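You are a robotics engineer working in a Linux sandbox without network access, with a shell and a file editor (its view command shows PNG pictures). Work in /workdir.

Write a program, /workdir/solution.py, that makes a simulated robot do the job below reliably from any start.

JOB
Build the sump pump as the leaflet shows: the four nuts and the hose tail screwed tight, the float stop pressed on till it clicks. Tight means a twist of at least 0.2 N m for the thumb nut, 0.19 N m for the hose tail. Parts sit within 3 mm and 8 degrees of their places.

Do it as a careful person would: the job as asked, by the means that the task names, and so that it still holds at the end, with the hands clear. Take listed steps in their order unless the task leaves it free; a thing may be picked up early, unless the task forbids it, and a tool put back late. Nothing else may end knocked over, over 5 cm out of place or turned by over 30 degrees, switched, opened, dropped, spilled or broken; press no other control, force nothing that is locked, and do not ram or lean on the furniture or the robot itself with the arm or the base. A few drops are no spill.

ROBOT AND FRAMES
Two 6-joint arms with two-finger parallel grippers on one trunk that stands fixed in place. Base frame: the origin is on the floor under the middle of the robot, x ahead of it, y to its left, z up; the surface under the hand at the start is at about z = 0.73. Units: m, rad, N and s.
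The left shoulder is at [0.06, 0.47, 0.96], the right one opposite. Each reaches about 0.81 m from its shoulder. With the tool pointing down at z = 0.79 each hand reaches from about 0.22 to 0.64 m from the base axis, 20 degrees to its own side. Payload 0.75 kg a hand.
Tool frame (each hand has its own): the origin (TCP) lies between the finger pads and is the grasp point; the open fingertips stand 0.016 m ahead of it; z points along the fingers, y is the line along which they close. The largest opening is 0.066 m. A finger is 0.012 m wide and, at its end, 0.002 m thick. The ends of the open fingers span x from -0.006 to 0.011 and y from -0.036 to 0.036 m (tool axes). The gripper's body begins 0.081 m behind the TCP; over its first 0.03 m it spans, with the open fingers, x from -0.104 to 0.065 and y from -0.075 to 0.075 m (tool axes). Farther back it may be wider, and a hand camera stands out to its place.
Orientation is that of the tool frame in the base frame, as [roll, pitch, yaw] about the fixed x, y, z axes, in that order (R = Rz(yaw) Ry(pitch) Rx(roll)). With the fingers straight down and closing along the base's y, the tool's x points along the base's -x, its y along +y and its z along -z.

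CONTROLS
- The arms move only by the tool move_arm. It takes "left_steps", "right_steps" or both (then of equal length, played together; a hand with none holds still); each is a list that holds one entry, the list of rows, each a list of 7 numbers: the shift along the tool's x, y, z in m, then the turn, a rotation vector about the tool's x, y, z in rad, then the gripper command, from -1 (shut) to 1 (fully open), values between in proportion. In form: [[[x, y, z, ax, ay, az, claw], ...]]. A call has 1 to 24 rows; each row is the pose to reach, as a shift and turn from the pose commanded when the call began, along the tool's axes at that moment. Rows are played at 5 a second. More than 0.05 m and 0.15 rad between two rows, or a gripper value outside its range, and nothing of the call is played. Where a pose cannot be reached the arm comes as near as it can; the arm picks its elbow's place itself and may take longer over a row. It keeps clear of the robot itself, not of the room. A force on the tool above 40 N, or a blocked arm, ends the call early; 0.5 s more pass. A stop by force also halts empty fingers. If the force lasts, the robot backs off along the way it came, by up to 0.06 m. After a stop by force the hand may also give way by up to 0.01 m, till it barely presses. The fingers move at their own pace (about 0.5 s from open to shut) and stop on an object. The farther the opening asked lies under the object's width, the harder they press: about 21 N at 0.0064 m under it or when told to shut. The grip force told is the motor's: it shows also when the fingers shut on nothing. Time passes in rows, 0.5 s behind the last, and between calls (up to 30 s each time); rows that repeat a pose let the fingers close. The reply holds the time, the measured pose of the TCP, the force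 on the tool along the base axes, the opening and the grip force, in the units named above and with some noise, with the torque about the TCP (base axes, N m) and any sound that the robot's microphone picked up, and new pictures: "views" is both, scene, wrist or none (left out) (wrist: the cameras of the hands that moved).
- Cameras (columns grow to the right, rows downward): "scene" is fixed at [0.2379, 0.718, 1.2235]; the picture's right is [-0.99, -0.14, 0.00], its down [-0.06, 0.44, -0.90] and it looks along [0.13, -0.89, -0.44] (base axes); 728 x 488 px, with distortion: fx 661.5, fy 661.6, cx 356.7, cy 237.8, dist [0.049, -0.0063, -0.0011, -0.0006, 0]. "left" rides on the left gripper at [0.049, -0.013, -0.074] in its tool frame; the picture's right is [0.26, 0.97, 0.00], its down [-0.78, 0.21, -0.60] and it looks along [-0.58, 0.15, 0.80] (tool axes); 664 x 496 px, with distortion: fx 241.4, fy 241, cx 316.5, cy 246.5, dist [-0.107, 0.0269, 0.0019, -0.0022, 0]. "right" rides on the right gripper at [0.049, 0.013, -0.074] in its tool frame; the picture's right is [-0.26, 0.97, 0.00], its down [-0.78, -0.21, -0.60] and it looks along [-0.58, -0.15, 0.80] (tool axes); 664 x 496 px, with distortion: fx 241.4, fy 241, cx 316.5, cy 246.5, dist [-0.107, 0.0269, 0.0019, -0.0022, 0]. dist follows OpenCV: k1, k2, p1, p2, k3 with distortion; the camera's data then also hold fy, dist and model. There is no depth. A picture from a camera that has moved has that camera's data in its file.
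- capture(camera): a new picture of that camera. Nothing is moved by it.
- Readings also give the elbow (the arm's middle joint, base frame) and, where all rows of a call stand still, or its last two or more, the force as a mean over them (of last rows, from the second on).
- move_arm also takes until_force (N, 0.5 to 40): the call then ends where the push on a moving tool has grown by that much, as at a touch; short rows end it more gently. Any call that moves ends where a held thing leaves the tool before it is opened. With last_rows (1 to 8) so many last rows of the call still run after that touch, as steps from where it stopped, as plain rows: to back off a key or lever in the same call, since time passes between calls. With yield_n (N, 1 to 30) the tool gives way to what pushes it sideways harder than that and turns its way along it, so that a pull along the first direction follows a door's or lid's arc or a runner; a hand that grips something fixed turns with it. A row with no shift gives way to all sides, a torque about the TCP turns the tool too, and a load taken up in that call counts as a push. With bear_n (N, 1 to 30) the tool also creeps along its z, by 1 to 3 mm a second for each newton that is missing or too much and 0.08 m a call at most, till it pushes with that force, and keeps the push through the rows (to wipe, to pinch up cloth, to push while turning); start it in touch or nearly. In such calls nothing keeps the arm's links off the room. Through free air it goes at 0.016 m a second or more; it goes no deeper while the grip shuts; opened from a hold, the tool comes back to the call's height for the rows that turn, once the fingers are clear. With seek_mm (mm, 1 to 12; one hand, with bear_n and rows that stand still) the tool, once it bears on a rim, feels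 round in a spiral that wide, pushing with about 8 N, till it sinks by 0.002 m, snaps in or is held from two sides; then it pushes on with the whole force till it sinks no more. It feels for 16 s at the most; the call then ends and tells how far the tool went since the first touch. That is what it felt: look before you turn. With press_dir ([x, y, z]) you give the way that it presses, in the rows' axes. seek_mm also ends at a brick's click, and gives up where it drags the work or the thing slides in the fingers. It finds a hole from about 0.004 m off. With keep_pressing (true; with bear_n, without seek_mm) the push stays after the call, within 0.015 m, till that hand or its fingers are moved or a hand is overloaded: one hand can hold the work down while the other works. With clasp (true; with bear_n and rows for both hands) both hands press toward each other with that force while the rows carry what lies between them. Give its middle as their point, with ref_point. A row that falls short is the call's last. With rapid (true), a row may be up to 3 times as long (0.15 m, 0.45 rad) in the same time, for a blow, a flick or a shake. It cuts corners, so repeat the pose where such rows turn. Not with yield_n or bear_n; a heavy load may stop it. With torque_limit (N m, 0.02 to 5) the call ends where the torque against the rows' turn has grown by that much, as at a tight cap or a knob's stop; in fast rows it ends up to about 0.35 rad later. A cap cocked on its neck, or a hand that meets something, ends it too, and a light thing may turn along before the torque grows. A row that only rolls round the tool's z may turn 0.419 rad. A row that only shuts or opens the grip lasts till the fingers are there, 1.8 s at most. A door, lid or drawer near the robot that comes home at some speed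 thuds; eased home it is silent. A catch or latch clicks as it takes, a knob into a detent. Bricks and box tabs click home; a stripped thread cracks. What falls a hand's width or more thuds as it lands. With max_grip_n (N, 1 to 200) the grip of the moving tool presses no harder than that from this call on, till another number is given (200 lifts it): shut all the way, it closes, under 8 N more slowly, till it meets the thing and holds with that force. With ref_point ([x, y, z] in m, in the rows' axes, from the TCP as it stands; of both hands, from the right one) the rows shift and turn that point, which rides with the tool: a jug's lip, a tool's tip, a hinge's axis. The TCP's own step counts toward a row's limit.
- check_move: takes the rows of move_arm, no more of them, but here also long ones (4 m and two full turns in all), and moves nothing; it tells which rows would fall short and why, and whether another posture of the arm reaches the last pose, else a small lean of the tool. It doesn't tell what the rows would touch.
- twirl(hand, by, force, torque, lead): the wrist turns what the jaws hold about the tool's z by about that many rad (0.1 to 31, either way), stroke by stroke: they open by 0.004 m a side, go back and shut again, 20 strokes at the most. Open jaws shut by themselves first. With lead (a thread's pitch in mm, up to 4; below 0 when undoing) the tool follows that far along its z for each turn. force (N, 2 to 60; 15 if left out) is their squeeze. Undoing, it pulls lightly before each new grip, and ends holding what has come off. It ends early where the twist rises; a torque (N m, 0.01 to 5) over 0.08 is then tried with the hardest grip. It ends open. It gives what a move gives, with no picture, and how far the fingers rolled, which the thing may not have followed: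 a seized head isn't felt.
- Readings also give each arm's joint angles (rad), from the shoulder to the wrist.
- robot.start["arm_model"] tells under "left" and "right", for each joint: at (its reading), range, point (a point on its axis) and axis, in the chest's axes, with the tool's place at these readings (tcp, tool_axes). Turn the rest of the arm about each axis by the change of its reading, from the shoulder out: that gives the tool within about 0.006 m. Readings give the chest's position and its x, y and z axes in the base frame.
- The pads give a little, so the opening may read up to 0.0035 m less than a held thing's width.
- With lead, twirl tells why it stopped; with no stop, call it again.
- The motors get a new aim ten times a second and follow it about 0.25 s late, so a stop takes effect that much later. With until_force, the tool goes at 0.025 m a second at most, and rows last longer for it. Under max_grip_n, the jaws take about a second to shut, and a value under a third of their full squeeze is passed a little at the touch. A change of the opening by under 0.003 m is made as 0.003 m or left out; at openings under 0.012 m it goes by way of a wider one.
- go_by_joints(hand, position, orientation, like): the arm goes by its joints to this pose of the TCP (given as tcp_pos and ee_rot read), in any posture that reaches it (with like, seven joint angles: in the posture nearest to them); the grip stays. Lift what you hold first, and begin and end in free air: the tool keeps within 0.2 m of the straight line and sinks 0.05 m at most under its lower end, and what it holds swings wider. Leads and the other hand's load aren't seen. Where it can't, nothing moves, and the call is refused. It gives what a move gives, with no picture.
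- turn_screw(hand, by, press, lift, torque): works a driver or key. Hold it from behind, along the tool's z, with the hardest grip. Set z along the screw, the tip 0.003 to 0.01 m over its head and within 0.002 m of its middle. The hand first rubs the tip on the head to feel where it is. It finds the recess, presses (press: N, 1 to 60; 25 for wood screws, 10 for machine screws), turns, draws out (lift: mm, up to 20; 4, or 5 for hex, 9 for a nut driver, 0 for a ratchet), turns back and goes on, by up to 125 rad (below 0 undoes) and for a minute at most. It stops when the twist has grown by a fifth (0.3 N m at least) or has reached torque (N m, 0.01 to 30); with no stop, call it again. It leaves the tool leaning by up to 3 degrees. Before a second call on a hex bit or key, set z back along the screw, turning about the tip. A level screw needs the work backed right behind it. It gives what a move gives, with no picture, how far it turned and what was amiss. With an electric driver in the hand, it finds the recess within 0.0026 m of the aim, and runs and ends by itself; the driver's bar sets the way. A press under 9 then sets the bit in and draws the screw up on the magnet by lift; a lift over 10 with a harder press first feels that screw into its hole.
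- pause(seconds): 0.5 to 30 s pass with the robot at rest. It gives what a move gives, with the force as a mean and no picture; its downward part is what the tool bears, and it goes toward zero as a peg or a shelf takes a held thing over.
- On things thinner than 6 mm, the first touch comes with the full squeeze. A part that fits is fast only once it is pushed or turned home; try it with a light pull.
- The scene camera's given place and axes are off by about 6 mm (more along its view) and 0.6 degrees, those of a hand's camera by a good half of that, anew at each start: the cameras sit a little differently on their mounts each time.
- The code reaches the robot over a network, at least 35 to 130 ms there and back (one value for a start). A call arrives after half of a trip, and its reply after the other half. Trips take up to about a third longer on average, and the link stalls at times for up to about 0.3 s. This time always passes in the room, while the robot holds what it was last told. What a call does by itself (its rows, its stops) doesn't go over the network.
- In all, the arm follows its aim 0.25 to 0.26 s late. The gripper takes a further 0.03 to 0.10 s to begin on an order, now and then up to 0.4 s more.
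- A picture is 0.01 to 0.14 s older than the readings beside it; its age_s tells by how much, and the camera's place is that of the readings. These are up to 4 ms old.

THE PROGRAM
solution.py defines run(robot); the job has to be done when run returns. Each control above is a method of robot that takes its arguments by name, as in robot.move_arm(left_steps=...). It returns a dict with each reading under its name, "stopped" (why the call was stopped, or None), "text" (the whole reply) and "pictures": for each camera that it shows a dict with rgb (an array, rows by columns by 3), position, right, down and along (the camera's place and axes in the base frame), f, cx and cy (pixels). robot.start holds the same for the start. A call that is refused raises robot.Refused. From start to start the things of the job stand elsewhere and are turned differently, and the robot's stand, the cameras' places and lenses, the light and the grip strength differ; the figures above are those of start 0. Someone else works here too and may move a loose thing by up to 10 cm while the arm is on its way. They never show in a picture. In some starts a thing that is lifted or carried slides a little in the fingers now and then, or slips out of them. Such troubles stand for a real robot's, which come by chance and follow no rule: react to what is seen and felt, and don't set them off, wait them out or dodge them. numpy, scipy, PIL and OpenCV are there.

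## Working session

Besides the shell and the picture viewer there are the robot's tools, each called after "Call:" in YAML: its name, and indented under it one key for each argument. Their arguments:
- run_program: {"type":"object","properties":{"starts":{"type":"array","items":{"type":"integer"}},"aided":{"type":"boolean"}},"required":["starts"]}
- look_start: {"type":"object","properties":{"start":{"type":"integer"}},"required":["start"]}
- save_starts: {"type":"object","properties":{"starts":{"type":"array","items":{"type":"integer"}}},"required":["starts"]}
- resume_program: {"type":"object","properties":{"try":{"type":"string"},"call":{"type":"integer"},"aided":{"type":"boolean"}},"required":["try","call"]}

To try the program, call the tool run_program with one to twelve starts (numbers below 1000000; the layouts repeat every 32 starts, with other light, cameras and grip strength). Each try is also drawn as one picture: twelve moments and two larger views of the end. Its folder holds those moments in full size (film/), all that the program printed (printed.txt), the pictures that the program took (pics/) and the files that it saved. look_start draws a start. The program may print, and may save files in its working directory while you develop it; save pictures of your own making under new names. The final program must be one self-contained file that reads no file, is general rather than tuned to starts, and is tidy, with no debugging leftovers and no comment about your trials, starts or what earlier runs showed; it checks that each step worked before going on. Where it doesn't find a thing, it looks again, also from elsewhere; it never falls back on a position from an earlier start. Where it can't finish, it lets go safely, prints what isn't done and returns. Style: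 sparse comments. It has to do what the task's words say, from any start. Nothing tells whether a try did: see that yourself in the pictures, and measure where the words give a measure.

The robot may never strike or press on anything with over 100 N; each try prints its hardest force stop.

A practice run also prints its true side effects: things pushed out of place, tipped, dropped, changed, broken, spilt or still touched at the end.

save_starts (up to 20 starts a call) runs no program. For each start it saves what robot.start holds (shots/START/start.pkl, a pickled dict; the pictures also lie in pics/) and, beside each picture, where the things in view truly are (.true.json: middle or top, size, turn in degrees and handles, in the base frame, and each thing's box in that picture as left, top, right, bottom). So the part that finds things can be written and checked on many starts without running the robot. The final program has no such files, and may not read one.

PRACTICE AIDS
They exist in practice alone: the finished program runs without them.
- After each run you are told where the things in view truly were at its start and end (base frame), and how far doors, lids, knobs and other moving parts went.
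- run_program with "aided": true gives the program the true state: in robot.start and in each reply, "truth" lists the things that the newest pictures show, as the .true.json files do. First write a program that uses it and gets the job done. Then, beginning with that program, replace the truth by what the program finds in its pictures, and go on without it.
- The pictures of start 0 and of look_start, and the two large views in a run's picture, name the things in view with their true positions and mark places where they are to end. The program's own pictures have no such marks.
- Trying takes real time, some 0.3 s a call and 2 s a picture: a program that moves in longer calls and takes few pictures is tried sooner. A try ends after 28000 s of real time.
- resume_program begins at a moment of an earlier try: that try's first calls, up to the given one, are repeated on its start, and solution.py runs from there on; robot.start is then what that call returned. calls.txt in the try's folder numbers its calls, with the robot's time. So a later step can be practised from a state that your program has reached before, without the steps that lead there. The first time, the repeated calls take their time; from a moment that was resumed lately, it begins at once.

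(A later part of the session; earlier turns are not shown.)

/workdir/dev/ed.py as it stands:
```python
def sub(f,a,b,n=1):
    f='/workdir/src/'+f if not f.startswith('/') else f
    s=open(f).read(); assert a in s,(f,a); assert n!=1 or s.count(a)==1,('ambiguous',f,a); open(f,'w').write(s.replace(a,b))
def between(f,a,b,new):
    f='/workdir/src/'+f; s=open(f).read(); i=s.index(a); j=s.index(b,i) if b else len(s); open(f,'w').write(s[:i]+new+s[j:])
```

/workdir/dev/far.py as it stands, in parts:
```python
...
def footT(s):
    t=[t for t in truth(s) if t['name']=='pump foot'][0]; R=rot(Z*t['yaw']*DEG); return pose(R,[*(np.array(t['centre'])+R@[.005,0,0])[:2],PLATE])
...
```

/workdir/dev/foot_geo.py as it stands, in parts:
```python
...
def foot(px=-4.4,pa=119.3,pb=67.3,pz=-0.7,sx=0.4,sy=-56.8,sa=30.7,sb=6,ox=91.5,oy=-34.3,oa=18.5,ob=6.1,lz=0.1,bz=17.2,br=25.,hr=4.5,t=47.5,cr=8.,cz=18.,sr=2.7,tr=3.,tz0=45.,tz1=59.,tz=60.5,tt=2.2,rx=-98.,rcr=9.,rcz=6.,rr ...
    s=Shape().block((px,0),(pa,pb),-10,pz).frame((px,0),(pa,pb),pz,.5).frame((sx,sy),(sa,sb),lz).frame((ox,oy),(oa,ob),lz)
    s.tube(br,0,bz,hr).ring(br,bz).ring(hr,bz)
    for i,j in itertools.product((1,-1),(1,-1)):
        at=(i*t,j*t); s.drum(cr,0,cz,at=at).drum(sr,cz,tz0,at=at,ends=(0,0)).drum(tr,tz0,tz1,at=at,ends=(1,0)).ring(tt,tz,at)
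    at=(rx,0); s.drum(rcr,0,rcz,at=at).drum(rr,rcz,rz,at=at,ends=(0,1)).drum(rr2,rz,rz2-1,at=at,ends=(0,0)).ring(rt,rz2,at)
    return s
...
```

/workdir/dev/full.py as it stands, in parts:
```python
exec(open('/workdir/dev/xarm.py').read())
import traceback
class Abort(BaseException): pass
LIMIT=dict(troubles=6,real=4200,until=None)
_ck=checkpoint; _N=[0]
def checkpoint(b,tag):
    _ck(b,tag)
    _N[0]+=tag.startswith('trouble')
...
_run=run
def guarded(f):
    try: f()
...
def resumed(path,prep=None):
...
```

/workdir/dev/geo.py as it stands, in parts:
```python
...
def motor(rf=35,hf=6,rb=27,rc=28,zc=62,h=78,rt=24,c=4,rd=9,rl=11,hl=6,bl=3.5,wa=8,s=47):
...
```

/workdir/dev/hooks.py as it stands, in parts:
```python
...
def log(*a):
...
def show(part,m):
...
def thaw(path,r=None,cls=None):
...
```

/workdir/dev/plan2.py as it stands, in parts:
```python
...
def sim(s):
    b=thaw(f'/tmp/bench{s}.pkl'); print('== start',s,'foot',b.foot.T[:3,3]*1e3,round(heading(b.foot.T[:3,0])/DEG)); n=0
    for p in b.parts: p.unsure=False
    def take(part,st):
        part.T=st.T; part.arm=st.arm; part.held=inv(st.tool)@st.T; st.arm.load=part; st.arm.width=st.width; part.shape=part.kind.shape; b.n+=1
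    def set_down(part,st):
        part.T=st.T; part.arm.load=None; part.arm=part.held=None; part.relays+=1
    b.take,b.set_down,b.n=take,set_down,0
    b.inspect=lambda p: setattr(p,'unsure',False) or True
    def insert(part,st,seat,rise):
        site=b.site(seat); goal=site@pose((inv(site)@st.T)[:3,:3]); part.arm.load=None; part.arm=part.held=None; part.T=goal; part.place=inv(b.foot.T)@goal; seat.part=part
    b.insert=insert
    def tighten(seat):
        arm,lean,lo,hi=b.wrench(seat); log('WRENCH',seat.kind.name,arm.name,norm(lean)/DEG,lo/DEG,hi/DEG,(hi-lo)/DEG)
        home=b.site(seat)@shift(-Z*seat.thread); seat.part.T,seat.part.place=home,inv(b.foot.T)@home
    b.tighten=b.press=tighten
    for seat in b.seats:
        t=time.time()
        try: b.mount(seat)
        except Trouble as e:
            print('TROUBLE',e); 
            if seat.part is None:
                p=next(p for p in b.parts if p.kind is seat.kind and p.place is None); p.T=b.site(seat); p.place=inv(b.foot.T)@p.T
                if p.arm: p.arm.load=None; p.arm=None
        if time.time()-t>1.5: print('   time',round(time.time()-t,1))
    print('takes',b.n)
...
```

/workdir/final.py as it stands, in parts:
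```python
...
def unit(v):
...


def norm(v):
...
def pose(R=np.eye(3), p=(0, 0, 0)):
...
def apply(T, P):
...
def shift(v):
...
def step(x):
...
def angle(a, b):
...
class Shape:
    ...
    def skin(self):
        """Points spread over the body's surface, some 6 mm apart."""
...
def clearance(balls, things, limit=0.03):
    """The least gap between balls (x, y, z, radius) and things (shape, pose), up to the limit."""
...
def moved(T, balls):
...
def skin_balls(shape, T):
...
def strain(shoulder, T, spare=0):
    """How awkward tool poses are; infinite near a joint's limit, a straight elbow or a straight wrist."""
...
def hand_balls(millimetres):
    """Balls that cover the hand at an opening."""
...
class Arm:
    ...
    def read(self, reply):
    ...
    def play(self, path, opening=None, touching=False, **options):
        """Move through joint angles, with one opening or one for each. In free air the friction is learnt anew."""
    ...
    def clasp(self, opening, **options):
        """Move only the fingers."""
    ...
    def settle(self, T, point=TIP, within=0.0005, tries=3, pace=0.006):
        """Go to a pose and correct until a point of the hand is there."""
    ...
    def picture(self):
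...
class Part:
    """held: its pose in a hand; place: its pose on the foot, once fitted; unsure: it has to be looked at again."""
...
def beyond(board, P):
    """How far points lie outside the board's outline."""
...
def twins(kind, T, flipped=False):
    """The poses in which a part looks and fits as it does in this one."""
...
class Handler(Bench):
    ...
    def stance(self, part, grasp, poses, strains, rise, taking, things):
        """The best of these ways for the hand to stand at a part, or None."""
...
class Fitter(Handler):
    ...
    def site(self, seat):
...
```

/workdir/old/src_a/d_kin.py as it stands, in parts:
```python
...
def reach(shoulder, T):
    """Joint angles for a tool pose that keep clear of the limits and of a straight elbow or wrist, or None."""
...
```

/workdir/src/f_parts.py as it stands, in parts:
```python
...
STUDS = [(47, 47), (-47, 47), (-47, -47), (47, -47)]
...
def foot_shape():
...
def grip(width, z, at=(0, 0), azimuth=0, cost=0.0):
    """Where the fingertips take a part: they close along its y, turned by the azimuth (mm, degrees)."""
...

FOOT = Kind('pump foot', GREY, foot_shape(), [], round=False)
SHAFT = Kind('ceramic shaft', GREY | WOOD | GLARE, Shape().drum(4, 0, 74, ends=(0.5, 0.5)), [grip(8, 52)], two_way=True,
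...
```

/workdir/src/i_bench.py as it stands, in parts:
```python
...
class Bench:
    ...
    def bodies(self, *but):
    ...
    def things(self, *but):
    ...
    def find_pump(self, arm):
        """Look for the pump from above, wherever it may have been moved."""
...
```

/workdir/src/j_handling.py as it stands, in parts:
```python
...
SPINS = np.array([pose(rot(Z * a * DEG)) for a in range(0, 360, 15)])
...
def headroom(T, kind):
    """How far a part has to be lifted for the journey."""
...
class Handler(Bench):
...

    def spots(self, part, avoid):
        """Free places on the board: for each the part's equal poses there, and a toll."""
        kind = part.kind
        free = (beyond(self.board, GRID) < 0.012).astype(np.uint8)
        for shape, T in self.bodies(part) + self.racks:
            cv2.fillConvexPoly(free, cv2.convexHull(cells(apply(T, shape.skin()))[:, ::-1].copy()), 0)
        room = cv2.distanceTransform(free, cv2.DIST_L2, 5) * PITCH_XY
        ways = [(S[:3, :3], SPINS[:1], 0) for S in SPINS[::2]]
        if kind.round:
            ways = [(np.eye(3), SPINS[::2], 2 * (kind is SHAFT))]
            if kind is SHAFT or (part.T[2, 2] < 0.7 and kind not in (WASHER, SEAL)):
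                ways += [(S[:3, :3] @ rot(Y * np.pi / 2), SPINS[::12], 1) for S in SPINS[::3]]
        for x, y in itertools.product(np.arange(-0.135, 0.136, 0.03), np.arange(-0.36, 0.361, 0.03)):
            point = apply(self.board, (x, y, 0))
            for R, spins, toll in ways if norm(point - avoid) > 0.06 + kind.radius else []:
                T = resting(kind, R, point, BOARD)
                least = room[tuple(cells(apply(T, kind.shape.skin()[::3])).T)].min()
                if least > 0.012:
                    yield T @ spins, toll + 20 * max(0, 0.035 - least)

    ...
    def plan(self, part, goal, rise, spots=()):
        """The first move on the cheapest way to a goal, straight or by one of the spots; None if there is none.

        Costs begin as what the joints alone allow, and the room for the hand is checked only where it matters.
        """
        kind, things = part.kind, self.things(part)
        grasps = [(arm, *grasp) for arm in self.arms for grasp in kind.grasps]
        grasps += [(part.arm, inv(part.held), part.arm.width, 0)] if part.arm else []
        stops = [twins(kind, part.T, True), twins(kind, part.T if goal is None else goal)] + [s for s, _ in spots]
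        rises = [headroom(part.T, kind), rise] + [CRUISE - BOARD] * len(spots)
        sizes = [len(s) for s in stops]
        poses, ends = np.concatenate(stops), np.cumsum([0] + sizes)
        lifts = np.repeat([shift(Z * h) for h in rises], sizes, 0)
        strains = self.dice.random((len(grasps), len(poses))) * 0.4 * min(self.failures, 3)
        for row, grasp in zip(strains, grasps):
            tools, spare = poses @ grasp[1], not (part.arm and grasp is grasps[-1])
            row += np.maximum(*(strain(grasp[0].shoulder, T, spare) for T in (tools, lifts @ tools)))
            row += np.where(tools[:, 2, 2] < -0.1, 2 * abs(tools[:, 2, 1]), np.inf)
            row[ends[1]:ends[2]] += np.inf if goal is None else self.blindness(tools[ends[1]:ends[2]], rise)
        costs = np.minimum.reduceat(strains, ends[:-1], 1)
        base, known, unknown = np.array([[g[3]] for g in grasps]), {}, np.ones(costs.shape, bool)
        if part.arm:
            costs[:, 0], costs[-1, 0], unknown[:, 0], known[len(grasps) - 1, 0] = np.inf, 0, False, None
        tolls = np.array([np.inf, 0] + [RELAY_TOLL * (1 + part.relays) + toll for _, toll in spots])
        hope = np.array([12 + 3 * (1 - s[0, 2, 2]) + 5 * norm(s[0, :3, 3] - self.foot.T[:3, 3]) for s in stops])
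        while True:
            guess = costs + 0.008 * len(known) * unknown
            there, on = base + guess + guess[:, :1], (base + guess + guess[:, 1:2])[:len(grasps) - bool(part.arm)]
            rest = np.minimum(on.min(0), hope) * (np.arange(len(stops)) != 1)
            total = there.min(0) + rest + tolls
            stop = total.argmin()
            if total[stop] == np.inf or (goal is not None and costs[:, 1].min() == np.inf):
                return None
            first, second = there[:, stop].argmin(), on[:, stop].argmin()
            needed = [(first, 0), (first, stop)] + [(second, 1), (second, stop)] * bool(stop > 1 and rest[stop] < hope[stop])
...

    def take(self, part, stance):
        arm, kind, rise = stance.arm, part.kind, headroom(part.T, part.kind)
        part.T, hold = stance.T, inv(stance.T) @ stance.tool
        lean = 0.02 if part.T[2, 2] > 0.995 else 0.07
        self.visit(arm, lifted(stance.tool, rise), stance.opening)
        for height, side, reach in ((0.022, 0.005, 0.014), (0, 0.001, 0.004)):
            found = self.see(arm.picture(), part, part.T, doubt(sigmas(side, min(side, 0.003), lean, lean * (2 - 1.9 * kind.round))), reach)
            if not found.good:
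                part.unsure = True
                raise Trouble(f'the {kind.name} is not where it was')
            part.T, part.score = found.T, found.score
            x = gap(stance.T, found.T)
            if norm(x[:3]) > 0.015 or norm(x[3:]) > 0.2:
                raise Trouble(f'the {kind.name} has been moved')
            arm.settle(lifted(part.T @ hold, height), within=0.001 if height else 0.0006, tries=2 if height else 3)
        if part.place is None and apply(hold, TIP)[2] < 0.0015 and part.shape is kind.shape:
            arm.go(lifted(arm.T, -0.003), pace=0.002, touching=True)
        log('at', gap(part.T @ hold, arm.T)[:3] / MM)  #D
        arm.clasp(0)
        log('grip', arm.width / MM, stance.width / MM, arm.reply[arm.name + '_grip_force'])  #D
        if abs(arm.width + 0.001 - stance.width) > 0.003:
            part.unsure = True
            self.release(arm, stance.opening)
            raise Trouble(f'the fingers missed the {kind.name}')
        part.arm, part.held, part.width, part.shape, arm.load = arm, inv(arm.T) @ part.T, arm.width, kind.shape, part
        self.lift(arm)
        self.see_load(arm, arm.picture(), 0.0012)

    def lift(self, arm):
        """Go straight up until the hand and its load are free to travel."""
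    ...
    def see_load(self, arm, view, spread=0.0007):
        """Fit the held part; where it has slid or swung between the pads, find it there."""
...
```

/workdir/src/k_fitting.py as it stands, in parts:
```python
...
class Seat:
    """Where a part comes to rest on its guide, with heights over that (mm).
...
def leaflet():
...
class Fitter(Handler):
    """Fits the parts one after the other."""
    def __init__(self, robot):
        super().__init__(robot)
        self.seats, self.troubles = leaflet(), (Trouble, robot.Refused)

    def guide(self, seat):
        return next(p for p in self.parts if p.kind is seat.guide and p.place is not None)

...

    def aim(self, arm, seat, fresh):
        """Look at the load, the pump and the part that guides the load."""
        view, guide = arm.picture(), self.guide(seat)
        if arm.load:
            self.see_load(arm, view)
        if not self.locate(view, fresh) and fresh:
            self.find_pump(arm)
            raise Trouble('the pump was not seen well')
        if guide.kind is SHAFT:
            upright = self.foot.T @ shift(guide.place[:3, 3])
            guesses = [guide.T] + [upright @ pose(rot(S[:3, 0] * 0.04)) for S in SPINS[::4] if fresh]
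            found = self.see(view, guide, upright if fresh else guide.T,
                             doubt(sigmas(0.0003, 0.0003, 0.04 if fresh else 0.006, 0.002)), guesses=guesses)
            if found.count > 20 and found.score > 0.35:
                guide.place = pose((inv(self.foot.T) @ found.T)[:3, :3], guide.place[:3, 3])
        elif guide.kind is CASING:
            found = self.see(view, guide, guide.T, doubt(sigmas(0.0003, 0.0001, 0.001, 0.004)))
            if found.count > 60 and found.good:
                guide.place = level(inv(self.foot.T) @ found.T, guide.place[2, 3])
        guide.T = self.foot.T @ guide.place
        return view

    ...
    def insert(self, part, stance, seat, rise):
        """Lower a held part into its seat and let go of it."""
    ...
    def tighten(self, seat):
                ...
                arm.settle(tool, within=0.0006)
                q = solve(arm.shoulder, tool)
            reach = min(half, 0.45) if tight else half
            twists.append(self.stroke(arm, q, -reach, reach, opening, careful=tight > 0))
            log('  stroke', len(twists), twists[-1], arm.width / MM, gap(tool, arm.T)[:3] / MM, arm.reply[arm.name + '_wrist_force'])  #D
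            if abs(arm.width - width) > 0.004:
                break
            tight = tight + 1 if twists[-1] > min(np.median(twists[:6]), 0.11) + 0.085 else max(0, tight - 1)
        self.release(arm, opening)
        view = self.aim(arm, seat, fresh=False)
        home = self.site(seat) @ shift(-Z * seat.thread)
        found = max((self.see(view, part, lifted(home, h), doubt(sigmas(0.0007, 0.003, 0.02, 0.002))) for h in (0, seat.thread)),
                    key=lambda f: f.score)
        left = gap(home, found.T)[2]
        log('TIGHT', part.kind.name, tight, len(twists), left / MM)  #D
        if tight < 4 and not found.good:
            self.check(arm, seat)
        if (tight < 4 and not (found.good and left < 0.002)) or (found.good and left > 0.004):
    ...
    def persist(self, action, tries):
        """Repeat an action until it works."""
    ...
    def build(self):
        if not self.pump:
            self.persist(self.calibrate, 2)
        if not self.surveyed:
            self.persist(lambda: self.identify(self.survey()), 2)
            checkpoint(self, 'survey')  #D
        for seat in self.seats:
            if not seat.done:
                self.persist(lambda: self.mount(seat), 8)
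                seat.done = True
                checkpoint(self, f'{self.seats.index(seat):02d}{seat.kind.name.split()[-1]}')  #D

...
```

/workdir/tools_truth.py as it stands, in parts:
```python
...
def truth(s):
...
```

```bash
cd /workdir; cat > /tmp/t.py <<'E'
exec(open('/workdir/dev/xarm.py').read())
for s,k in ((11,10),(24,7),(13,10)):
    b=thaw(f'/tmp/bench{s}.pkl')
    for seat in b.seats[:7]:
        p=next(p for p in b.parts if p.kind is seat.kind); p.T=b.site(seat); p.place=inv(b.foot.T)@p.T
    seat=b.seats[k]; goal=b.site(seat)@shift(Z*seat.lift); part=next(p for p in b.parts if p.kind is WASHER); rise=seat.clear+.015-seat.lift
    print(s,goal[:3,3],[round(norm((goal[:3,3]-a.shoulder)[:2]),3) for a in b.arms])
    P=twins(WASHER,goal); things=b.things(part)
    for arm in b.arms:
        for g in WASHER.grasps:
            if apply(g[0],TIP)[2]>-.001 : continue
            st=np.maximum(strain(arm.shoulder,P@g[0],1),strain(arm.shoulder,shift(Z*rise)@P@g[0],1))
            if st.min()==np.inf: continue
            r=b.stance(part,(arm,*g),P,st,rise,False,things)
            rooms=[clearance(moved(T@g[0],hand_balls(24)),things) for T,c in zip(P,st) if c<9]
            print('  ',arm.name,round(angle(g[0][:3,2],-Z)/DEG),np.sign(g[0][0,2]),(st<9).sum(),r and round(r.cost,2),round(max(rooms)*1e3,1))
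E
export OMP_NUM_THREADS=1 OPENBLAS_NUM_THREADS=1; python3 /tmp/t.py
```

```text
11 [0.42 0.01 0.81] [0.595, 0.586]
   right 5 -1.0 7 0.94 2.4
   right 5 1.0 9 0.61 2.4
   right 12 -1.0 9 None 1.2
   right 12 1.0 11 None 2.0
   right 24 -1.0 10 1.31 0.2
   right 24 1.0 11 1.32 0.2
   right 36 -1.0 10 1.41 -0.7
   right 36 1.0 10 1.42 -0.7
   right 48 -1.0 9 None -1.5
   right 48 1.0 9 None -1.5
   right 60 -1.0 9 None -2.8
   right 60 1.0 10 None -2.8
   right 75 -1.0 8 None -17.4
   right 75 1.0 7 None -2.6
   right 90 -1.0 7 None -41.4
   right 90 1.0 5 None -2.2
   left 0 0.0 14 0.8 2.6
   left 5 -1.0 11 0.68 2.4
   left 5 1.0 13 0.74 2.4
   left 12 -1.0 10 0.56 2.3
   left 12 1.0 12 0.58 2.3
   left 24 -1.0 11 0.65 2.0
   left 24 1.0 12 0.63 2.0
   left 36 -1.0 10 0.73 1.8
   left 36 1.0 10 0.74 1.8
   left 48 -1.0 9 0.8 1.6
   left 48 1.0 9 0.83 1.6
   left 60 -1.0 10 0.92 1.2
   left 60 1.0 10 0.96 1.2
   left 75 -1.0 8 None -16.7
   left 75 1.0 8 1.06 1.0
   left 90 -1.0 7 None -41.2
   left 90 1.0 5 None -3.1
   left 110 -1.0 1 None -82.7
24 [ 0.53 -0.02  0.81] [0.653, 0.68]
   right 24 -1.0 4 0.96 1.5
   right 24 1.0 5 0.88 1.5
   right 36 -1.0 6 0.75 1.7
   right 36 1.0 7 0.72 1.7
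   right 48 -1.0 6 1.12 1.6
   right 48 1.0 7 0.86 1.6
   right 60 -1.0 7 None -1.0
   right 60 1.0 7 None -0.1
   right 75 -1.0 6 None -17.0
   right 75 1.0 6 None -2.5
   right 90 -1.0 4 None -41.6
   right 90 1.0 2 None -5.3
   left 36 -1.0 4 None -22.5
   left 36 1.0 5 None -18.3
   left 48 -1.0 6 None -16.9
   left 48 1.0 6 None -17.0
   left 60 -1.0 6 None -16.9
   left 60 1.0 6 None -16.9
   left 75 -1.0 6 None -17.0
   left 75 1.0 6 None -17.0
   left 90 -1.0 4 None -41.4
   left 90 1.0 4 None -24.3
13 [ 0.56 -0.11  0.81] [0.618, 0.771]
   right 12 -1.0 5 None -3.8
   right 12 1.0 6 None 2.0
   right 24 -1.0 8 None -6.4
   right 24 1.0 9 None -6.4
   right 36 -1.0 9 None -0.7
   right 36 1.0 9 None -6.4
   right 48 -1.0 8 None -1.5
   right 48 1.0 8 None -1.5
   right 60 -1.0 8 None -5.9
   right 60 1.0 8 None -6.0
   right 75 -1.0 8 None -16.9
   right 75 1.0 7 None -9.2
   right 90 -1.0 6 None -41.4
   right 90 1.0 4 None -15.9
```

```bash
cd /workdir; cat > /tmp/t.py <<'E'
_n=__name__; __name__='x'; exec(open('/workdir/dev/far.py').read())
im=Image.new('RGB',(1320,1000),'white'); d=ImageDraw.Draw(im)
for i,s in enumerate([2,4,6,10,11,12,13,14,15,16,20,21,23,24,26,31]):
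    ox,oy=i%4*330,i//4*250; F=footT(s)
    def uv(P): return [(ox+165-(p[1]-F[1,3])*640,oy+125-(p[0]-F[0,3])*640) for p in P]
    d.rectangle([ox,oy,ox+329,oy+249],outline='grey'); d.text((ox+3,oy+3),f'{s} {F[0,3]:.3f} {F[1,3]:.3f}',fill='black')
    for t in truth(s):
        c=np.array(t['centre']); 
        if abs(c[1]-F[1,3])>.24 or abs(c[0]-F[0,3])>.18: continue
        R=rot(Z*t['yaw']*DEG); h=np.array(t['size'])/2
        P=[c+R@(h*(a,b,0)) for a,b in((1,1),(1,-1),(-1,-1),(-1,1))]
        d.polygon(uv(P),outline='red' if 'foot' in t['name'] else 'blue'); d.text(uv([c])[0],t['name'].split()[-1][:4],fill='black')
im.save('/tmp/m.png')
E
python3 /tmp/t.py
```

```text
(no output)
```

View /tmp/m.png

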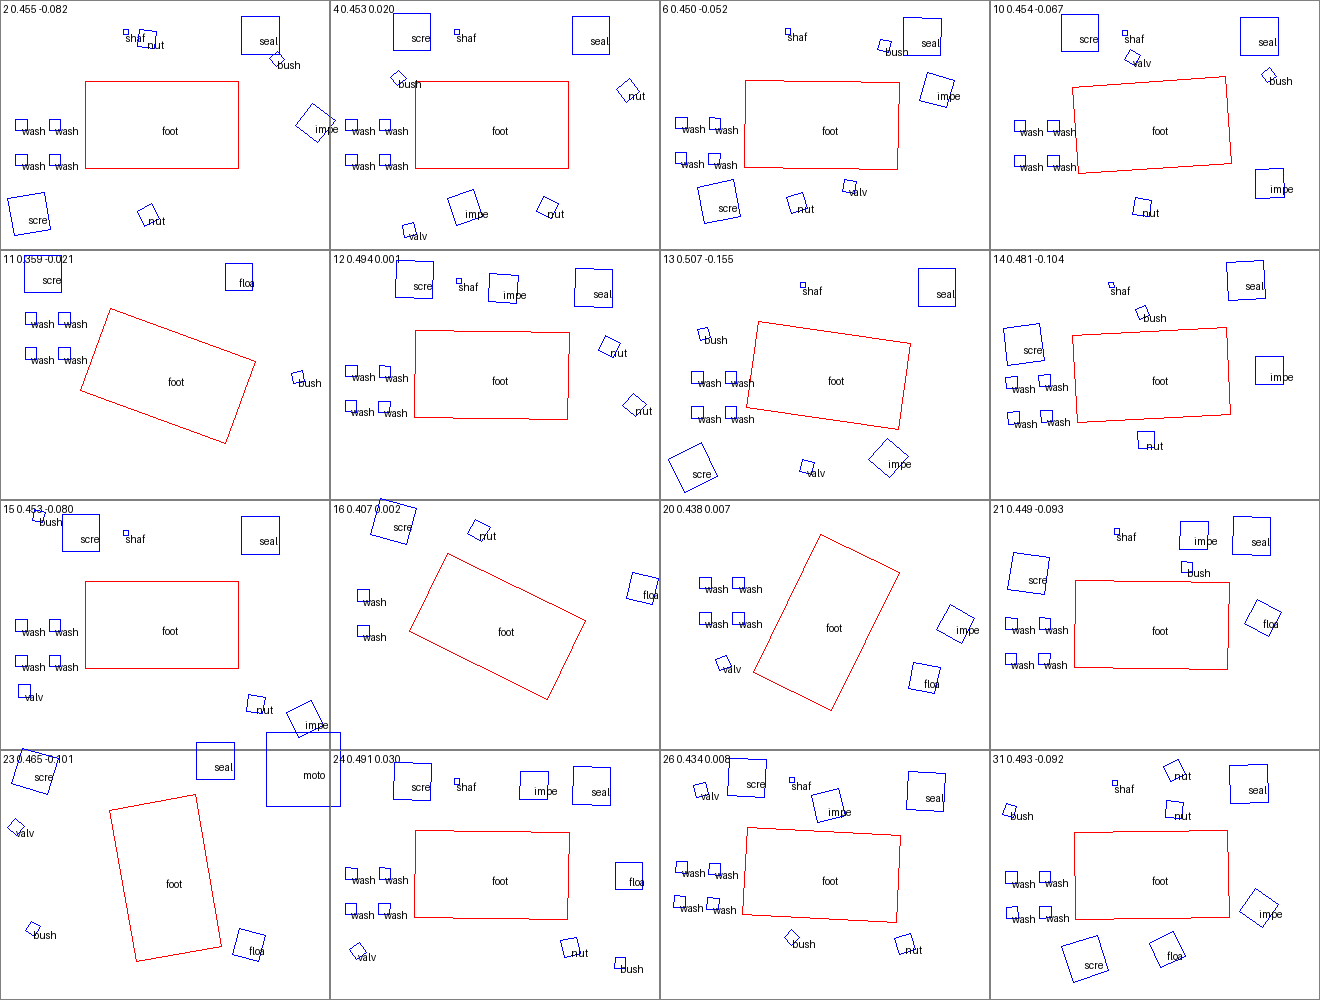

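```bash
cd /workdir; python3 - <<'E'
import sys; sys.path.insert(0,'dev')
from ed import *
sub('f_parts.py',"foot_shape(), [], round=False)","foot_shape(), [grip(49.2, 7, azimuth=a) for a in range(0, 360, 30)], round=False)")
sub('j_handling.py','''    def take(self, part, stance):
        arm,''','''    def seize(self, part, stance):
        arm,''')
sub('j_handling.py','''        self.lift(arm)
        self.see_load(arm, arm.picture(), 0.0012)
''','''
    def take(self, part, stance):
        self.seize(part, stance)
        self.lift(stance.arm)
        self.see_load(stance.arm, stance.arm.picture(), 0.0012)
''')
sub('k_fitting.py','''    def guide(self, seat):''','''    def stretch(self, T):
        """How far the hands have to stretch for the studs of a foot at this pose; most so across the motor."""
        studs = apply(T, np.c_[STUDS, np.zeros(4)] * MM)[:, :2]
        ways = np.array([arm.shoulder[:2] - studs for arm in self.arms])
        across = np.maximum(0, (unit(ways) * unit(T[:2, 3] - studs)).sum(-1))
        return (np.maximum(0, np.linalg.norm(ways, axis=-1) - 0.58) * (1 + 2 * across ** 2)).min(0).max()

    def draw_near(self):
        """Slide the bare foot by a few centimetres if its far studs are hard to reach."""
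        foot, options = self.foot, []
        others, start = self.bodies(foot) + self.racks, foot.T
        outline = FOOT.shape.skin()[FOOT.shape.skin()[:, 2] < 0][::3]
        room, overhang = min(clearance(skin_balls(*foot.body), others), 0.012), beyond(self.board, apply(start, outline)).max()
        for x, y, yaw in itertools.product(np.arange(-40, 1, 8) * MM, np.arange(-40, 41, 8) * MM, (0, 8, -8, 16, -16)):
            T = shift((x, y, 0)) @ start @ pose(rot(Z * yaw * DEG))
            if norm((T - self.origin)[:2, 3]) < 0.041 and beyond(self.board, apply(T, outline)).max() <= max(overhang, 0):
                options.append((self.stretch(T) + 0.1 * np.hypot(x, y) + 0.0002 * abs(yaw), T))
        for cost, T in sorted(options, key=lambda o: o[0]):
            if cost > self.stretch(start) - 0.012:
                return
            if all(clearance(skin_balls(FOOT.shape, start @ step(gap(start, T) * u)), others, room) >= room - 0.002 for u in (1, 0.5)):
                move = self.plan(foot, T, 0.01)
                show(foot, move)  #D
                log('DRAW', self.stretch(start), self.stretch(T), (T - start)[:3, 3] / MM, gap(start, T)[5] / DEG)  #D
                if move:
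                    arm = move.take.arm
                    self.seize(foot, move.take)
                    try:
                        arm.settle(foot.T @ inv(start) @ T @ inv(foot.held), within=0.002, tries=2, pace=0.004)
                    finally:
                        self.release(arm, move.take.opening)
                    self.find_pump(arm)
                return

    def guide(self, seat):''')
sub('k_fitting.py','''            checkpoint(self, 'survey')  #D
''','''            checkpoint(self, 'survey')  #D
        if not self.seats[0].done:
            self.origin = self.foot.T
            self.persist(self.draw_near, 3)
            checkpoint(self, 'near')  #D
''')
sub('/workdir/dev/plan2.py',"    for seat in b.seats:\n","""    b.seize=lambda p,st: take(p,st); b.origin=b.foot.T; b.find_pump=lambda a:0
    for a in b.arms: a.settle=lambda T,**k: setattr(b.foot,'T',T@b.foot.held)
    def release(arm,o): arm.load=b.foot.arm=b.foot.held=None
    b.release=release; t=time.time(); b.draw_near(); print('draw time',time.time()-t)
    for seat in b.seats:
""")
E
export OMP_NUM_THREADS=1 OPENBLAS_NUM_THREADS=1; (python3 dev/plan2.py 4 11 13 14 1 > /tmp/p1.txt 2>&1 &  python3 dev/plan2.py 15 23 24 27 > /tmp/p2.txt 2>&1; wait); cat /tmp/p1.txt /tmp/p2.txt | grep -v "take - " | awk '/==|takes|Error|TROUBLE|None|DRAW|pump foot|washer.*relay|line / || /time/ && $2>4 || /WRENCH thumb/ && $5>1 ' | cut -c1-170
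```

```text
== start 4 foot [447.45  16.75 753.74] -90
PLAN pump foot 1.0 direct take left 0.1 at [447.4,16.8,753.7] grasp 12 lean 12 w 49 put left 0.1 at [423.4,0.8,753.7] grasp 12 lean 12 w 49
DRAW 0.04 0.01 [-24.,-16.,0.] 0.00
draw time 0.16899919509887695
PLAN stud washer 15.9 relay take left 0.0 at [448.9,188.3,749.7] grasp 0 lean 0 w 18 put left 1.0 at [491.5,165.9,742.] grasp 0 lean 0 w 18
PLAN stud washer 18.4 relay take left 1.0 at [341.5,166.5,742.] grasp 0 lean 0 w 18 put left 1.0 at [491.5,165.9,742.] grasp 0 lean 0 w 18
PLAN stud washer 19.9 relay take left 1.0 at [341.5,166.5,742.] grasp 0 lean 0 w 18 put left 1.0 at [491.5,165.9,742.] grasp 0 lean 0 w 18
PLAN stud washer 21.4 relay take left 1.0 at [341.5,166.5,742.] grasp 0 lean 0 w 18 put left 1.0 at [491.5,165.9,742.] grasp 0 lean 0 w 18
PLAN stud washer 22.9 relay take left 1.0 at [341.5,166.5,742.] grasp 0 lean 0 w 18 put left 1.0 at [491.5,165.9,742.] grasp 0 lean 0 w 18
TROUBLE the stud washer could not be brought to its place
   time 123.5
WRENCH thumb nut right 3.00 60.16 124.33 64.17
WRENCH thumb nut left 5.03 -136.36 -48.13 88.24
   time 5.8
takes 27
total time 144.32940483093262
== start 11 foot [357.68 -22.57 754.08] 70
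draw time 0.016985416412353516
PLAN stud washer 15.9 relay take left 0.0 at [446.5,134.4,750.] grasp 0 lean 0 w 18 put left 1.0 at [489.5,109.9,742.] grasp 0 lean 0 w 18
PLAN stud washer 18.4 relay take left 1.0 at [489.5,109.9,742.] grasp 0 lean 0 w 18 put left 1.0 at [489.5,109.9,742.] grasp 0 lean 0 w 18
PLAN stud washer 19.9 relay take left 1.0 at [489.5,109.9,742.] grasp 0 lean 0 w 18 put left 1.0 at [489.5,109.9,742.] grasp 0 lean 0 w 18
PLAN stud washer 21.4 relay take left 1.0 at [489.5,109.9,742.] grasp 0 lean 0 w 18 put left 1.0 at [489.5,109.9,742.] grasp 0 lean 0 w 18
PLAN stud washer 22.9 relay take left 1.0 at [489.5,109.9,742.] grasp 0 lean 0 w 18 put left 1.0 at [489.5,109.9,742.] grasp 0 lean 0 w 18
TROUBLE the stud washer could not be brought to its place
   time 131.5
   time 12.2
takes 24
total time 162.80082297325134
== start 13 foot [ 512.54 -153.96  754.17] 83
PLAN pump foot 0.6 direct take right 0.2 at [512.5,-154.,754.2] grasp 5 lean 5 w 49 put right 0.3 at [480.5,-170.,754.2] grasp 5 lean 5 w 49
DRAW 0.11 0.00 [-32.,-16.,0.] 16.00
draw time 0.09298181533813477
takes 21
total time 15.809052467346191
== start 14 foot [ 474.88 -105.49  753.83] -87
PLAN pump foot 0.2 direct take right 0.0 at [474.9,-105.5,753.8] grasp 5 lean 5 w 49 put right 0.0 at [466.9,-129.5,753.8] grasp 5 lean 5 w 49
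DRAW 0.11 0.05 [-8.,-24.,0.] 0.00
draw time 0.3877897262573242
WRENCH thumb nut right 3.00 -28.07 16.04 44.12
takes 23
total time 19.717936277389526
== start 1 foot [391.96 -37.45 753.76] -90
PLAN pump foot 0.2 direct take right 0.1 at [392.,-37.5,753.8] grasp 5 lean 5 w 49 put right 0.1 at [384.,-21.5,753.8] grasp 5 lean 5 w 49
DRAW 0.02 0.00 [-8.,16.,0.] 0.00
draw time 0.07084822654724121
   time 6.1
   time 4.2
   time 8.4
takes 21
total time 33.489214181900024
== start 15 foot [454.11 -83.41 753.96] -90
PLAN pump foot 0.3 direct take right 0.0 at [454.1,-83.4,754.] grasp 5 lean 5 w 49 put right 0.1 at [422.1,-107.4,754.] grasp 5 lean 5 w 49
DRAW 0.09 0.00 [-32.,-24.,0.] 0.00
draw time 0.14844727516174316
takes 20
total time 16.45772886276245
== start 23 foot [461.13 -99.86 754.14] 10
PLAN pump foot 0.2 direct take right 0.1 at [461.1,-99.9,754.1] grasp 5 lean 5 w 49 put right 0.1 at [461.1,-123.9,754.1] grasp 5 lean 5 w 49
DRAW 0.09 0.05 [0.,-24.,0.] -8.00
draw time 0.07474064826965332
PLAN stud washer 4.8 relay take left 0.0 at [443.,194.5,750.1] grasp 0 lean 0 w 18 put left 1.1 at [391.1,-1.5,742.] grasp 0 lean 0 w 18
   time 12.3
WRENCH thumb nut right 2.06 -32.09 24.06 56.15
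takes 25
total time 28.9642972946167
== start 24 foot [485.43  29.17 753.94] -91
PLAN pump foot 1.5 direct take left 0.4 at [485.4,29.2,753.9] grasp 12 lean 12 w 49 put left 0.3 at [469.4,13.2,753.9] grasp 12 lean 12 w 49
DRAW 0.07 0.05 [-16.,-16.,0.] 0.00
draw time 0.17799139022827148
PLAN thrust bush None
PLAN thrust bush None
TROUBLE no way was found to move the thrust bush
PLAN stud washer 15.9 relay take left 0.0 at [489.,201.3,749.8] grasp 0 lean 0 w 18 put left 1.0 at [376.5,-1.9,742.] grasp 0 lean 0 w 18
PLAN stud washer 18.5 relay take left 1.1 at [378.,88.1,742.] grasp 0 lean 0 w 18 put left 1.0 at [376.5,-1.9,742.] grasp 0 lean 0 w 18
PLAN stud washer 20.0 relay take left 1.1 at [378.,88.1,742.] grasp 0 lean 0 w 18 put left 1.0 at [376.5,-1.9,742.] grasp 0 lean 0 w 18
PLAN stud washer 21.5 relay take left 1.1 at [378.,88.1,742.] grasp 0 lean 0 w 18 put left 1.0 at [376.5,-1.9,742.] grasp 0 lean 0 w 18
PLAN stud washer 23.0 relay take left 1.1 at [378.,88.1,742.] grasp 0 lean 0 w 18 put left 1.0 at [376.5,-1.9,742.] grasp 0 lean 0 w 18
TROUBLE the stud washer could not be brought to its place
   time 78.8
WRENCH thumb nut right 17.35 -88.24 -0.00 88.24
WRENCH thumb nut left 9.56 -132.35 -52.14 80.21
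takes 27
total time 94.88123416900635
== start 27 foot [378.21  32.97 753.65] -175
draw time 0.015313148498535156
   time 5.5
WRENCH thumb nut right 3.00 -120.32 -52.14 68.18
takes 20
total time 23.13362979888916
```

```bash
cd /workdir; cat > /tmp/t.py <<'E'
exec(open('/workdir/dev/xarm.py').read())
for s,d in ((11,(0,0,0)),(4,(-.024,-.016,0)),(24,(-.016,-.016,0))):
  b=thaw(f'/tmp/bench{s}.pkl'); b.foot.T=shift(d)@b.foot.T
  for seat in b.seats[:7]:
        p=next(p for p in b.parts if p.kind is seat.kind); p.T=b.site(seat); p.place=inv(b.foot.T)@p.T
  for k in range(7,11):
    seat=b.seats[k]; goal=b.site(seat)@shift(Z*seat.lift); part=next(p for p in b.parts if p.kind is WASHER); rise=max(seat.clear + 0.015, CRUISE - b.site(seat)[2, 3])-seat.lift
    print(s,k,goal[:3,3]*1e3,[round(norm((goal[:3,3]-a.shoulder)[:2]),3) for a in b.arms],end=' ')
    P=twins(WASHER,goal); things=b.things(part)
    for arm in b.arms:
        for g in WASHER.grasps:
            st=np.maximum(strain(arm.shoulder,P@g[0],1),strain(arm.shoulder,shift(Z*rise)@P@g[0],1))
            if st.min()==np.inf: continue
            r=b.stance(part,(arm,*g),P,st,rise,False,things)
            if r and g[0][0,2]>=0: print(arm.name[0]+str(round(angle(g[0][:3,2],-Z)/DEG))+'df'[int(apply(g[0],TIP)[2]>-.001)],end=' ')
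    print()
  for part in [p for p in b.parts if p.kind is WASHER]+[None]:
    if part is None: part=Part(WASHER,shift((.34,-.1,BOARD)) if s!=11 else shift((.4,-.3,BOARD)))
    P=twins(WASHER,part.T); things=b.things(part); print('  take',part.T[:3,3]*1e3,end=' ')
    for arm in b.arms:
        for g in WASHER.grasps:
            st=np.maximum(strain(arm.shoulder,P@g[0],1),strain(arm.shoulder,shift(Z*.056)@P@g[0],1))
            if st.min()==np.inf: continue
            r=b.stance(part,(arm,*g),P,st,.056,True,things)
            if r and g[0][0,2]>=0: print(arm.name[0]+str(round(angle(g[0][:3,2],-Z)/DEG))+'df'[int(apply(g[0],TIP)[2]>-.001)],end=' ')
    print()
E
export OMP_NUM_THREADS=1 OPENBLAS_NUM_THREADS=1; python3 /tmp/t.py
```

```text
11 7 [329.28  37.35 807.29] [0.574, 0.51] r0d r5d r12d r24d r36d r48d r60d r0f r5f r12f r24f r36f r48f r60f l0d l5d l12d l24d l36d l48d l60d l0f l5f l12f l24f l36f l48f l60f 
11 8 [386.21 -82.78 806.88] [0.506, 0.642] r0d r5d r12d r24d r36d r48d r60d r75d r0f r5f r12f r24f r36f r48f r60f r75f 
11 9 [297.68 -51.18 807.08] [0.482, 0.573] r0d r5d r12d r24d r36d r0f r5f r12f r24f r36f r48f r60f r75f l0d l5d l12d l24d l36d l0f l5f l12f l24f l36f l60f 
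11 10 [417.81   5.75 807.09] [0.595, 0.586] r5d r24d r36d r5f r12f r24f r36f r48f r60f r75f l0d l5d l12d l24d l36d l48d l60d l75d l0f l5f l12f l24f l36f l48f l60f l75f 
  take [390.91 134.47 749.9 ] l0d l5d l12d l24d l36d l48d l0f l5f l12f l24f l36f l48f 
  take [390.86 187.14 749.49] l0d l5d l12d l24d l36d l48d l0f l5f l12f l24f l36f l48f 
  take [446.55 187.05 749.71] l0d l5d l12d l24d l36d l48d l0f l5f l12f l24f l36f l48f 
  take [446.45 134.36 749.99] l0d l5d l12d l24d l36d l48d l0f l5f l12f l24f l36f l48f 
  take [ 400. -300.  742.] r0f r5f r12f 
4 7 [470.36 -46.2  806.86] [0.59, 0.66] r5d r12d r24d r36d r48d r60d r75d r5f r12f r24f r36f r48f r60f r75f 
4 8 [376.49  47.93 806.62] [0.607, 0.528] r12d r24d r36d r48d r60d r12f r24f r36f r48f r60f l0d l5d l12d l24d l36d l48d l60d l75d l0f l5f l12f l24f l36f l48f l60f l75f 
4 9 [470.49  47.8  806.66] [0.661, 0.589] l0d l5d l12d l24d l36d l48d l60d l75d l0f l5f l12f l24f l36f l48f l60f l75f 
4 10 [376.36 -46.07 806.82] [0.529, 0.606] r0d r5d r12d r24d r36d r48d r60d r0f r5f r12f r24f r36f r48f r60f l12d l24d l36d l48d l60d l12f l24f l36f l48f l60f 
  take [448.91 188.26 749.73] l0d l5d l12d l24d l36d l48d l0f l5f l12f l24f l36f l48f 
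  take [394.19 239.83 750.  ] l0d l5d l12d l24d l36d l48d l0f l5f l12f l24f l36f l48f 
  take [449.12 239.76 749.76] l0d l5d l12d l24d l36d l48d l0f l5f l12f l24f l36f l48f 
  take [393.76 188.2  749.78] l0d l5d l12d l24d l36d l48d l0f l5f l12f l24f l36f l48f 
  take [ 340. -100.  742.] r0f r5f r12f 
24 7 [515.95 -34.67 806.62] [0.63, 0.68] r24d r36d r48d r60d r75d r24f r36f r48f r60f r75f 
24 8 [423.42  60.78 807.25] [0.643, 0.547] r24d r36d r48d r60d r24f r36f r48f r60f r75f l0d l5d l12d l24d l36d l48d l60d l75d l0f l5f l12f l24f l36f l48f l60f l75f 
24 9 [517.4   59.32 806.81] [0.7, 0.615] l24d l36d l48d l60d l75d l24f l36f l48f l60f l75f 
24 10 [421.96 -33.21 807.06] [0.567, 0.62] r0d r5d r12d r24d r36d r48d r60d r75d r0f r5f r12f r24f r36f r48f r60f r75f l24d l36d l48d l60d l24f l36f l48f l60f l75f 
  take [489.01 201.3  749.76] l0d l5d l12d l24d l36d l48d l0f l5f l12f l24f l36f l48f 
  take [434.87 252.23 749.7 ] l0d l5d l12d l24d l36d l48d l60d l0f l5f l12f l24f l36f l48f l60f 
  take [490.1  251.43 749.67] l0d l5d l12d l24d l36d l48d l0f l5f l12f l24f l36f l48f 
  take [433.77 202.16 749.86] l0d l5d l12d l24d l36d l48d l60d l0f l5f l12f l24f l36f l48f l60f 
  take [ 340. -100.  742.] r0d r5d r12d r24d r36d r48d r0f r5f r12f r24f r36f r48f l24d l36d l48d l24f l36f l48f 
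```

```bash
cd /workdir; python3 - <<'E'
import sys; sys.path.insert(0,'dev')
from ed import *
sub('j_handling.py',"costs + 0.008 * len(known) * unknown","costs + (len(known) / 150) ** 2 * unknown")
sub('j_handling.py',"rises = [headroom(part.T, kind), rise] + [CRUISE - BOARD] * len(spots)","rises = [headroom(part.T, kind), rise] + [headroom(s[0], kind) for s, _ in spots]")
sub('j_handling.py',"        while True:\n            guess","        hope += np.inf if part.relays > 2 else 0\n        while True:\n            guess")
sub('j_handling.py',"if part.place is None and apply(hold, TIP)[2] < 0.0015 and part.shape is kind.shape:","if apply(stance.tool, TIP)[2] < BOARD + 0.002 and kind in (WASHER, SEAL):")
sub('k_fitting.py',"        self.seats, self.troubles = leaflet(), (Trouble, robot.Refused)\n","        self.seats, self.troubles = leaflet(), (Trouble, robot.Refused)\n        self.perch = Seat(WASHER, (*ROD, 82), 10, floor=0)\n")
sub('k_fitting.py','''    def aim(self, arm, seat, fresh):''','''    def spots(self, part, avoid):
        """A washer can also pass from hand to hand on the tip of the float rod."""
        yield from super().spots(part, avoid)
        perch = self.site(self.perch)
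        if part.kind is WASHER and clearance(skin_balls(WASHER.shape, perch), self.bodies(self.foot)) > 0.005:
            yield perch @ SPINS, 0

    def set_down(self, part, stance):
        if stance.T[2, 3] < PLATE + 0.07 or part.kind is not WASHER:
            return super().set_down(part, stance)
        self.insert(part, stance, self.perch, 0.025)
        part.place, part.relays = None, part.relays + 1

    def aim(self, arm, seat, fresh):''')
sub('/workdir/dev/plan2.py',"    for p in b.parts: p.unsure=False\n","    for p in b.parts: p.unsure=False\n    b.perch=Seat(WASHER,(*ROD,82),10,floor=0)\n")
E
export OMP_NUM_THREADS=1 OPENBLAS_NUM_THREADS=1; (python3 dev/plan2.py 4 11  > /tmp/p1.txt 2>&1 &  python3 dev/plan2.py 23 24 > /tmp/p2.txt 2>&1; wait); cat /tmp/p1.txt /tmp/p2.txt | grep -v "take - " | awk '/==|takes|Error|TROUBLE|None|washer|relay|line / || /time/ && $2>4' | cut -c1-170
```

```text
== start 4 foot [447.45  16.75 753.74] -90
draw time 0.1747751235961914
PLAN stud washer 3.3 relay take left 0.0 at [448.9,188.3,749.7] grasp 0 lean 0 w 18 put left 0.0 at [423.5,98.9,835.5] grasp 0 lean 0 w 18
PLAN stud washer 1.8 direct take right 0.1 at [423.5,98.9,835.5] grasp 36 lean 36 w 18 put right 0.7 at [470.4,-46.2,806.9] grasp 36 lean 36 w 18
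   time 8.9
PLAN stud washer 0.4 direct take left 0.0 at [449.1,239.8,749.8] grasp 0 lean 0 w 18 put left 0.4 at [376.5,47.9,806.6] grasp 0 lean 0 w 18
PLAN stud washer 0.8 direct take left 0.0 at [393.8,188.2,749.8] grasp 5 lean 5 w 18 put left 0.6 at [470.5,47.8,806.7] grasp 5 lean 5 w 18
PLAN stud washer 1.1 direct take left 0.1 at [394.2,239.8,750.] grasp 12 lean 12 w 18 put left 0.8 at [376.4,-46.1,806.8] grasp 12 lean 12 w 18
PLAN thumb nut 2.7 relay take right 0.0 at [345.7,-264.1,740.5] grasp 0 lean 0 w 26 put right 0.0 at [370.4,-163.6,742.] grasp 0 lean 0 w 26
   time 5.7
PLAN check valve 8.7 relay take left 1.3 at [300.6,152.1,738.6] grasp 90 lean 10 w 10 put left 0.1 at [360.3,364.4,751.7] grasp 90 lean 0 w 10
PLAN switch float 3.3 relay take right 0.1 at [255.1,-334.8,747.6] grasp 48 lean 43 w 42 put right 0.2 at [341.5,166.5,742.] grasp 48 lean 48 w 42
takes 24
total time 31.02579164505005
== start 11 foot [357.68 -22.57 754.08] 70
draw time 0.01645040512084961
PLAN stud washer 0.6 direct take left 0.0 at [390.9,134.5,749.9] grasp 0 lean 0 w 18 put left 0.6 at [329.3,37.4,807.3] grasp 0 lean 0 w 18
PLAN stud washer 3.0 relay take left 0.4 at [446.5,134.4,750.] grasp 24 lean 24 w 18 put left 0.0 at [324.8,-115.1,835.9] grasp 24 lean 24 w 18
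PLAN stud washer 0.5 direct take right 0.0 at [324.8,-115.1,835.9] grasp 0 lean 0 w 18 put right 0.4 at [386.2,-82.8,806.9] grasp 0 lean 0 w 18
   time 6.8
PLAN stud washer 0.5 direct take left 0.0 at [390.9,187.1,749.5] grasp 0 lean 0 w 18 put left 0.5 at [297.7,-51.2,807.1] grasp 0 lean 0 w 18
PLAN stud washer 0.8 direct take left 0.0 at [446.5,187.1,749.7] grasp 0 lean 0 w 18 put left 0.8 at [417.8,5.7,807.1] grasp 0 lean 0 w 18
PLAN thumb nut 20.8 relay take right 0.2 at [307.6,-383.6,742.7] grasp 90 lean 1 w 26 put right 0.0 at [428.5,-182.8,754.8] grasp 90 lean 0 w 26
   time 7.2
takes 21
total time 28.834521055221558
== start 23 foot [461.13 -99.86 754.14] 10
draw time 0.16768884658813477
PLAN inlet screen 2.7 relay take left 0.3 at [622.1,103.6,741.8] grasp 24 lean 24 w 58 put left 0.0 at [421.2,28.4,742.] grasp 24 lean 24 w 58
PLAN pump casing 3.4 relay take left 0.1 at [655.5,283.2,742.8] grasp 0 lean 1 w 36 put left 0.0 at [601.9,237.7,742.] grasp 0 lean 0 w 36
PLAN stud washer 2.2 direct take left 0.2 at [498.6,142.2,749.6] grasp 36 lean 36 w 18 put left 0.6 at [507.,-75.7,807.1] grasp 36 lean 36 w 18
   time 4.5
PLAN stud washer 2.6 direct take right 0.2 at [443.1,142.1,750.1] grasp 48 lean 48 w 18 put right 0.7 at [415.7,-172.3,807.2] grasp 48 lean 48 w 18
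   time 4.2
PLAN stud washer 1.2 direct take left 0.1 at [498.5,194.6,750.] grasp 24 lean 24 w 18 put left 0.0 at [413.,-78.4,807.5] grasp 24 lean 24 w 18
PLAN stud washer 4.8 relay take left 0.0 at [443.,194.5,750.1] grasp 0 lean 0 w 18 put left 1.1 at [391.1,-1.5,742.] grasp 0 lean 0 w 18
PLAN stud washer 1.6 direct take right 1.0 at [391.1,-1.5,742.] grasp 0 lean 0 w 18 put right 0.1 at [509.6,-169.7,806.8] grasp 0 lean 0 w 18
   time 14.6
PLAN check valve 2.7 relay take left 0.0 at [534.4,134.1,741.9] grasp 5 lean 5 w 10 put left 0.0 at [421.2,28.4,742.] grasp 5 lean 5 w 10
PLAN hose tail 1.8 relay take left 0.0 at [378.9,215.1,741.9] grasp 0 lean 0 w 41 put left 0.0 at [421.2,28.4,742.] grasp 0 lean 0 w 41
takes 25
total time 34.0629358291626
== start 24 foot [485.43  29.17 753.94] -91
draw time 0.17523717880249023
PLAN thrust bush None
PLAN thumb nut 14.6 relay take right 0.0 at [370.8,-89.1,741.8] grasp 0 lean 0 w 26 put right 0.0 at [553.7,-184.7,742.] grasp 0 lean 0 w 26
PLAN thrust bush None
TROUBLE no way was found to move the thrust bush
PLAN pump motor 3.2 relay take right 0.3 at [649.8,-289.4,740.9] grasp 12 lean 11 w 58 put right 0.1 at [581.8,-305.1,742.] grasp 12 lean 12 w 58
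PLAN stud washer 3.7 relay take left 0.0 at [489.,201.3,749.8] grasp 0 lean 0 w 18 put left 0.0 at [471.3,111.,836.1] grasp 0 lean 0 w 18
PLAN stud washer 2.2 direct take right 0.2 at [471.3,111.,836.1] grasp 48 lean 48 w 18 put right 0.8 at [516.,-34.7,806.6] grasp 48 lean 48 w 18
   time 8.9
PLAN stud washer 0.4 direct take left 0.0 at [434.9,252.2,749.7] grasp 0 lean 0 w 18 put left 0.4 at [423.4,60.8,807.3] grasp 0 lean 0 w 18
PLAN stud washer 1.3 direct take left 0.0 at [490.1,251.4,749.7] grasp 12 lean 12 w 18 put left 0.5 at [517.4,59.3,806.8] grasp 12 lean 12 w 18
PLAN stud washer 1.3 direct take left 0.1 at [433.8,202.2,749.9] grasp 24 lean 24 w 18 put left 0.2 at [422.,-33.2,807.1] grasp 24 lean 24 w 18
PLAN thumb nut 2.8 relay take right 0.1 at [492.2,-130.,740.6] grasp 0 lean 0 w 26 put right 0.0 at [374.7,-121.9,742.] grasp 0 lean 0 w 26
PLAN switch float 2.9 relay take right 0.0 at [482.5,-182.,741.2] grasp 0 lean 0 w 42 put right 0.0 at [374.7,-121.9,742.] grasp 0 lean 0 w 42
takes 24
total time 26.981003522872925
```

```bash
cd /workdir; python3 - <<'E'
import sys; sys.path.insert(0,'dev')
from ed import *
sub('k_fitting.py',"        self.release(arm, opening)\n        view = self.aim","        probe(arm, q, min(half, 0.3), opening, tight)  #D\n        self.release(arm, opening)\n        view = self.aim")
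E
cat >> dev/hooks.py <<'E'
PROBE=[()]
def probe(arm,q,half,opening,tight):
    for lim in PROBE[0] if tight else ():
        arm.clasp(opening); arm.play([q+np.r_[np.zeros(5),-half]],touching=True,rapid=True); arm.clasp(0)
        try: arm.play([q+np.r_[np.zeros(5),r] for r in np.linspace(-half,half,7)[1:]],touching=True,torque_limit=lim); hit=False
        except Trouble as e: hit=True
        log('PROBE',lim,hit,-arm.moment@arm.T[:3,2],'grip',arm.reply[arm.name+'_grip_force'],'roll',(arm.q[5]-q[5]+half)/DEG)
        if not hit: break
E
cat >> dev/full.py <<'E'
START=int(os.getcwd().split('start')[-1]) if 'start' in os.getcwd() else -1
def only(pred):
    m=Fitter.mount
    Fitter.mount=lambda s,seat: m(s,seat) if pred(s,seat) else None
def farnut(b,seat):
    d=lambda s:min(norm((b.site(s)[:3,3]-a.shoulder)[:2]) for a in b.arms)
    return seat.kind is NUT and d(seat)==max(d(s) for s in b.seats if s.kind is NUT)
E
cat > solution.py <<'E'
exec(open('/workdir/dev/full.py').read())
LIMIT.update(troubles=4,real=2200)
PROBE[0]=(0.2,0.23,0.26,0.3)
if START in (4,8,5,27,13,18): only(lambda b,s:s.kind in (CASING,VALVE,TAIL,FLOAT,STOP))
else: only(lambda b,s:s.kind in (CASING,MOTOR,WASHER) or farnut(b,s))
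E
```

```text
(no output)
```

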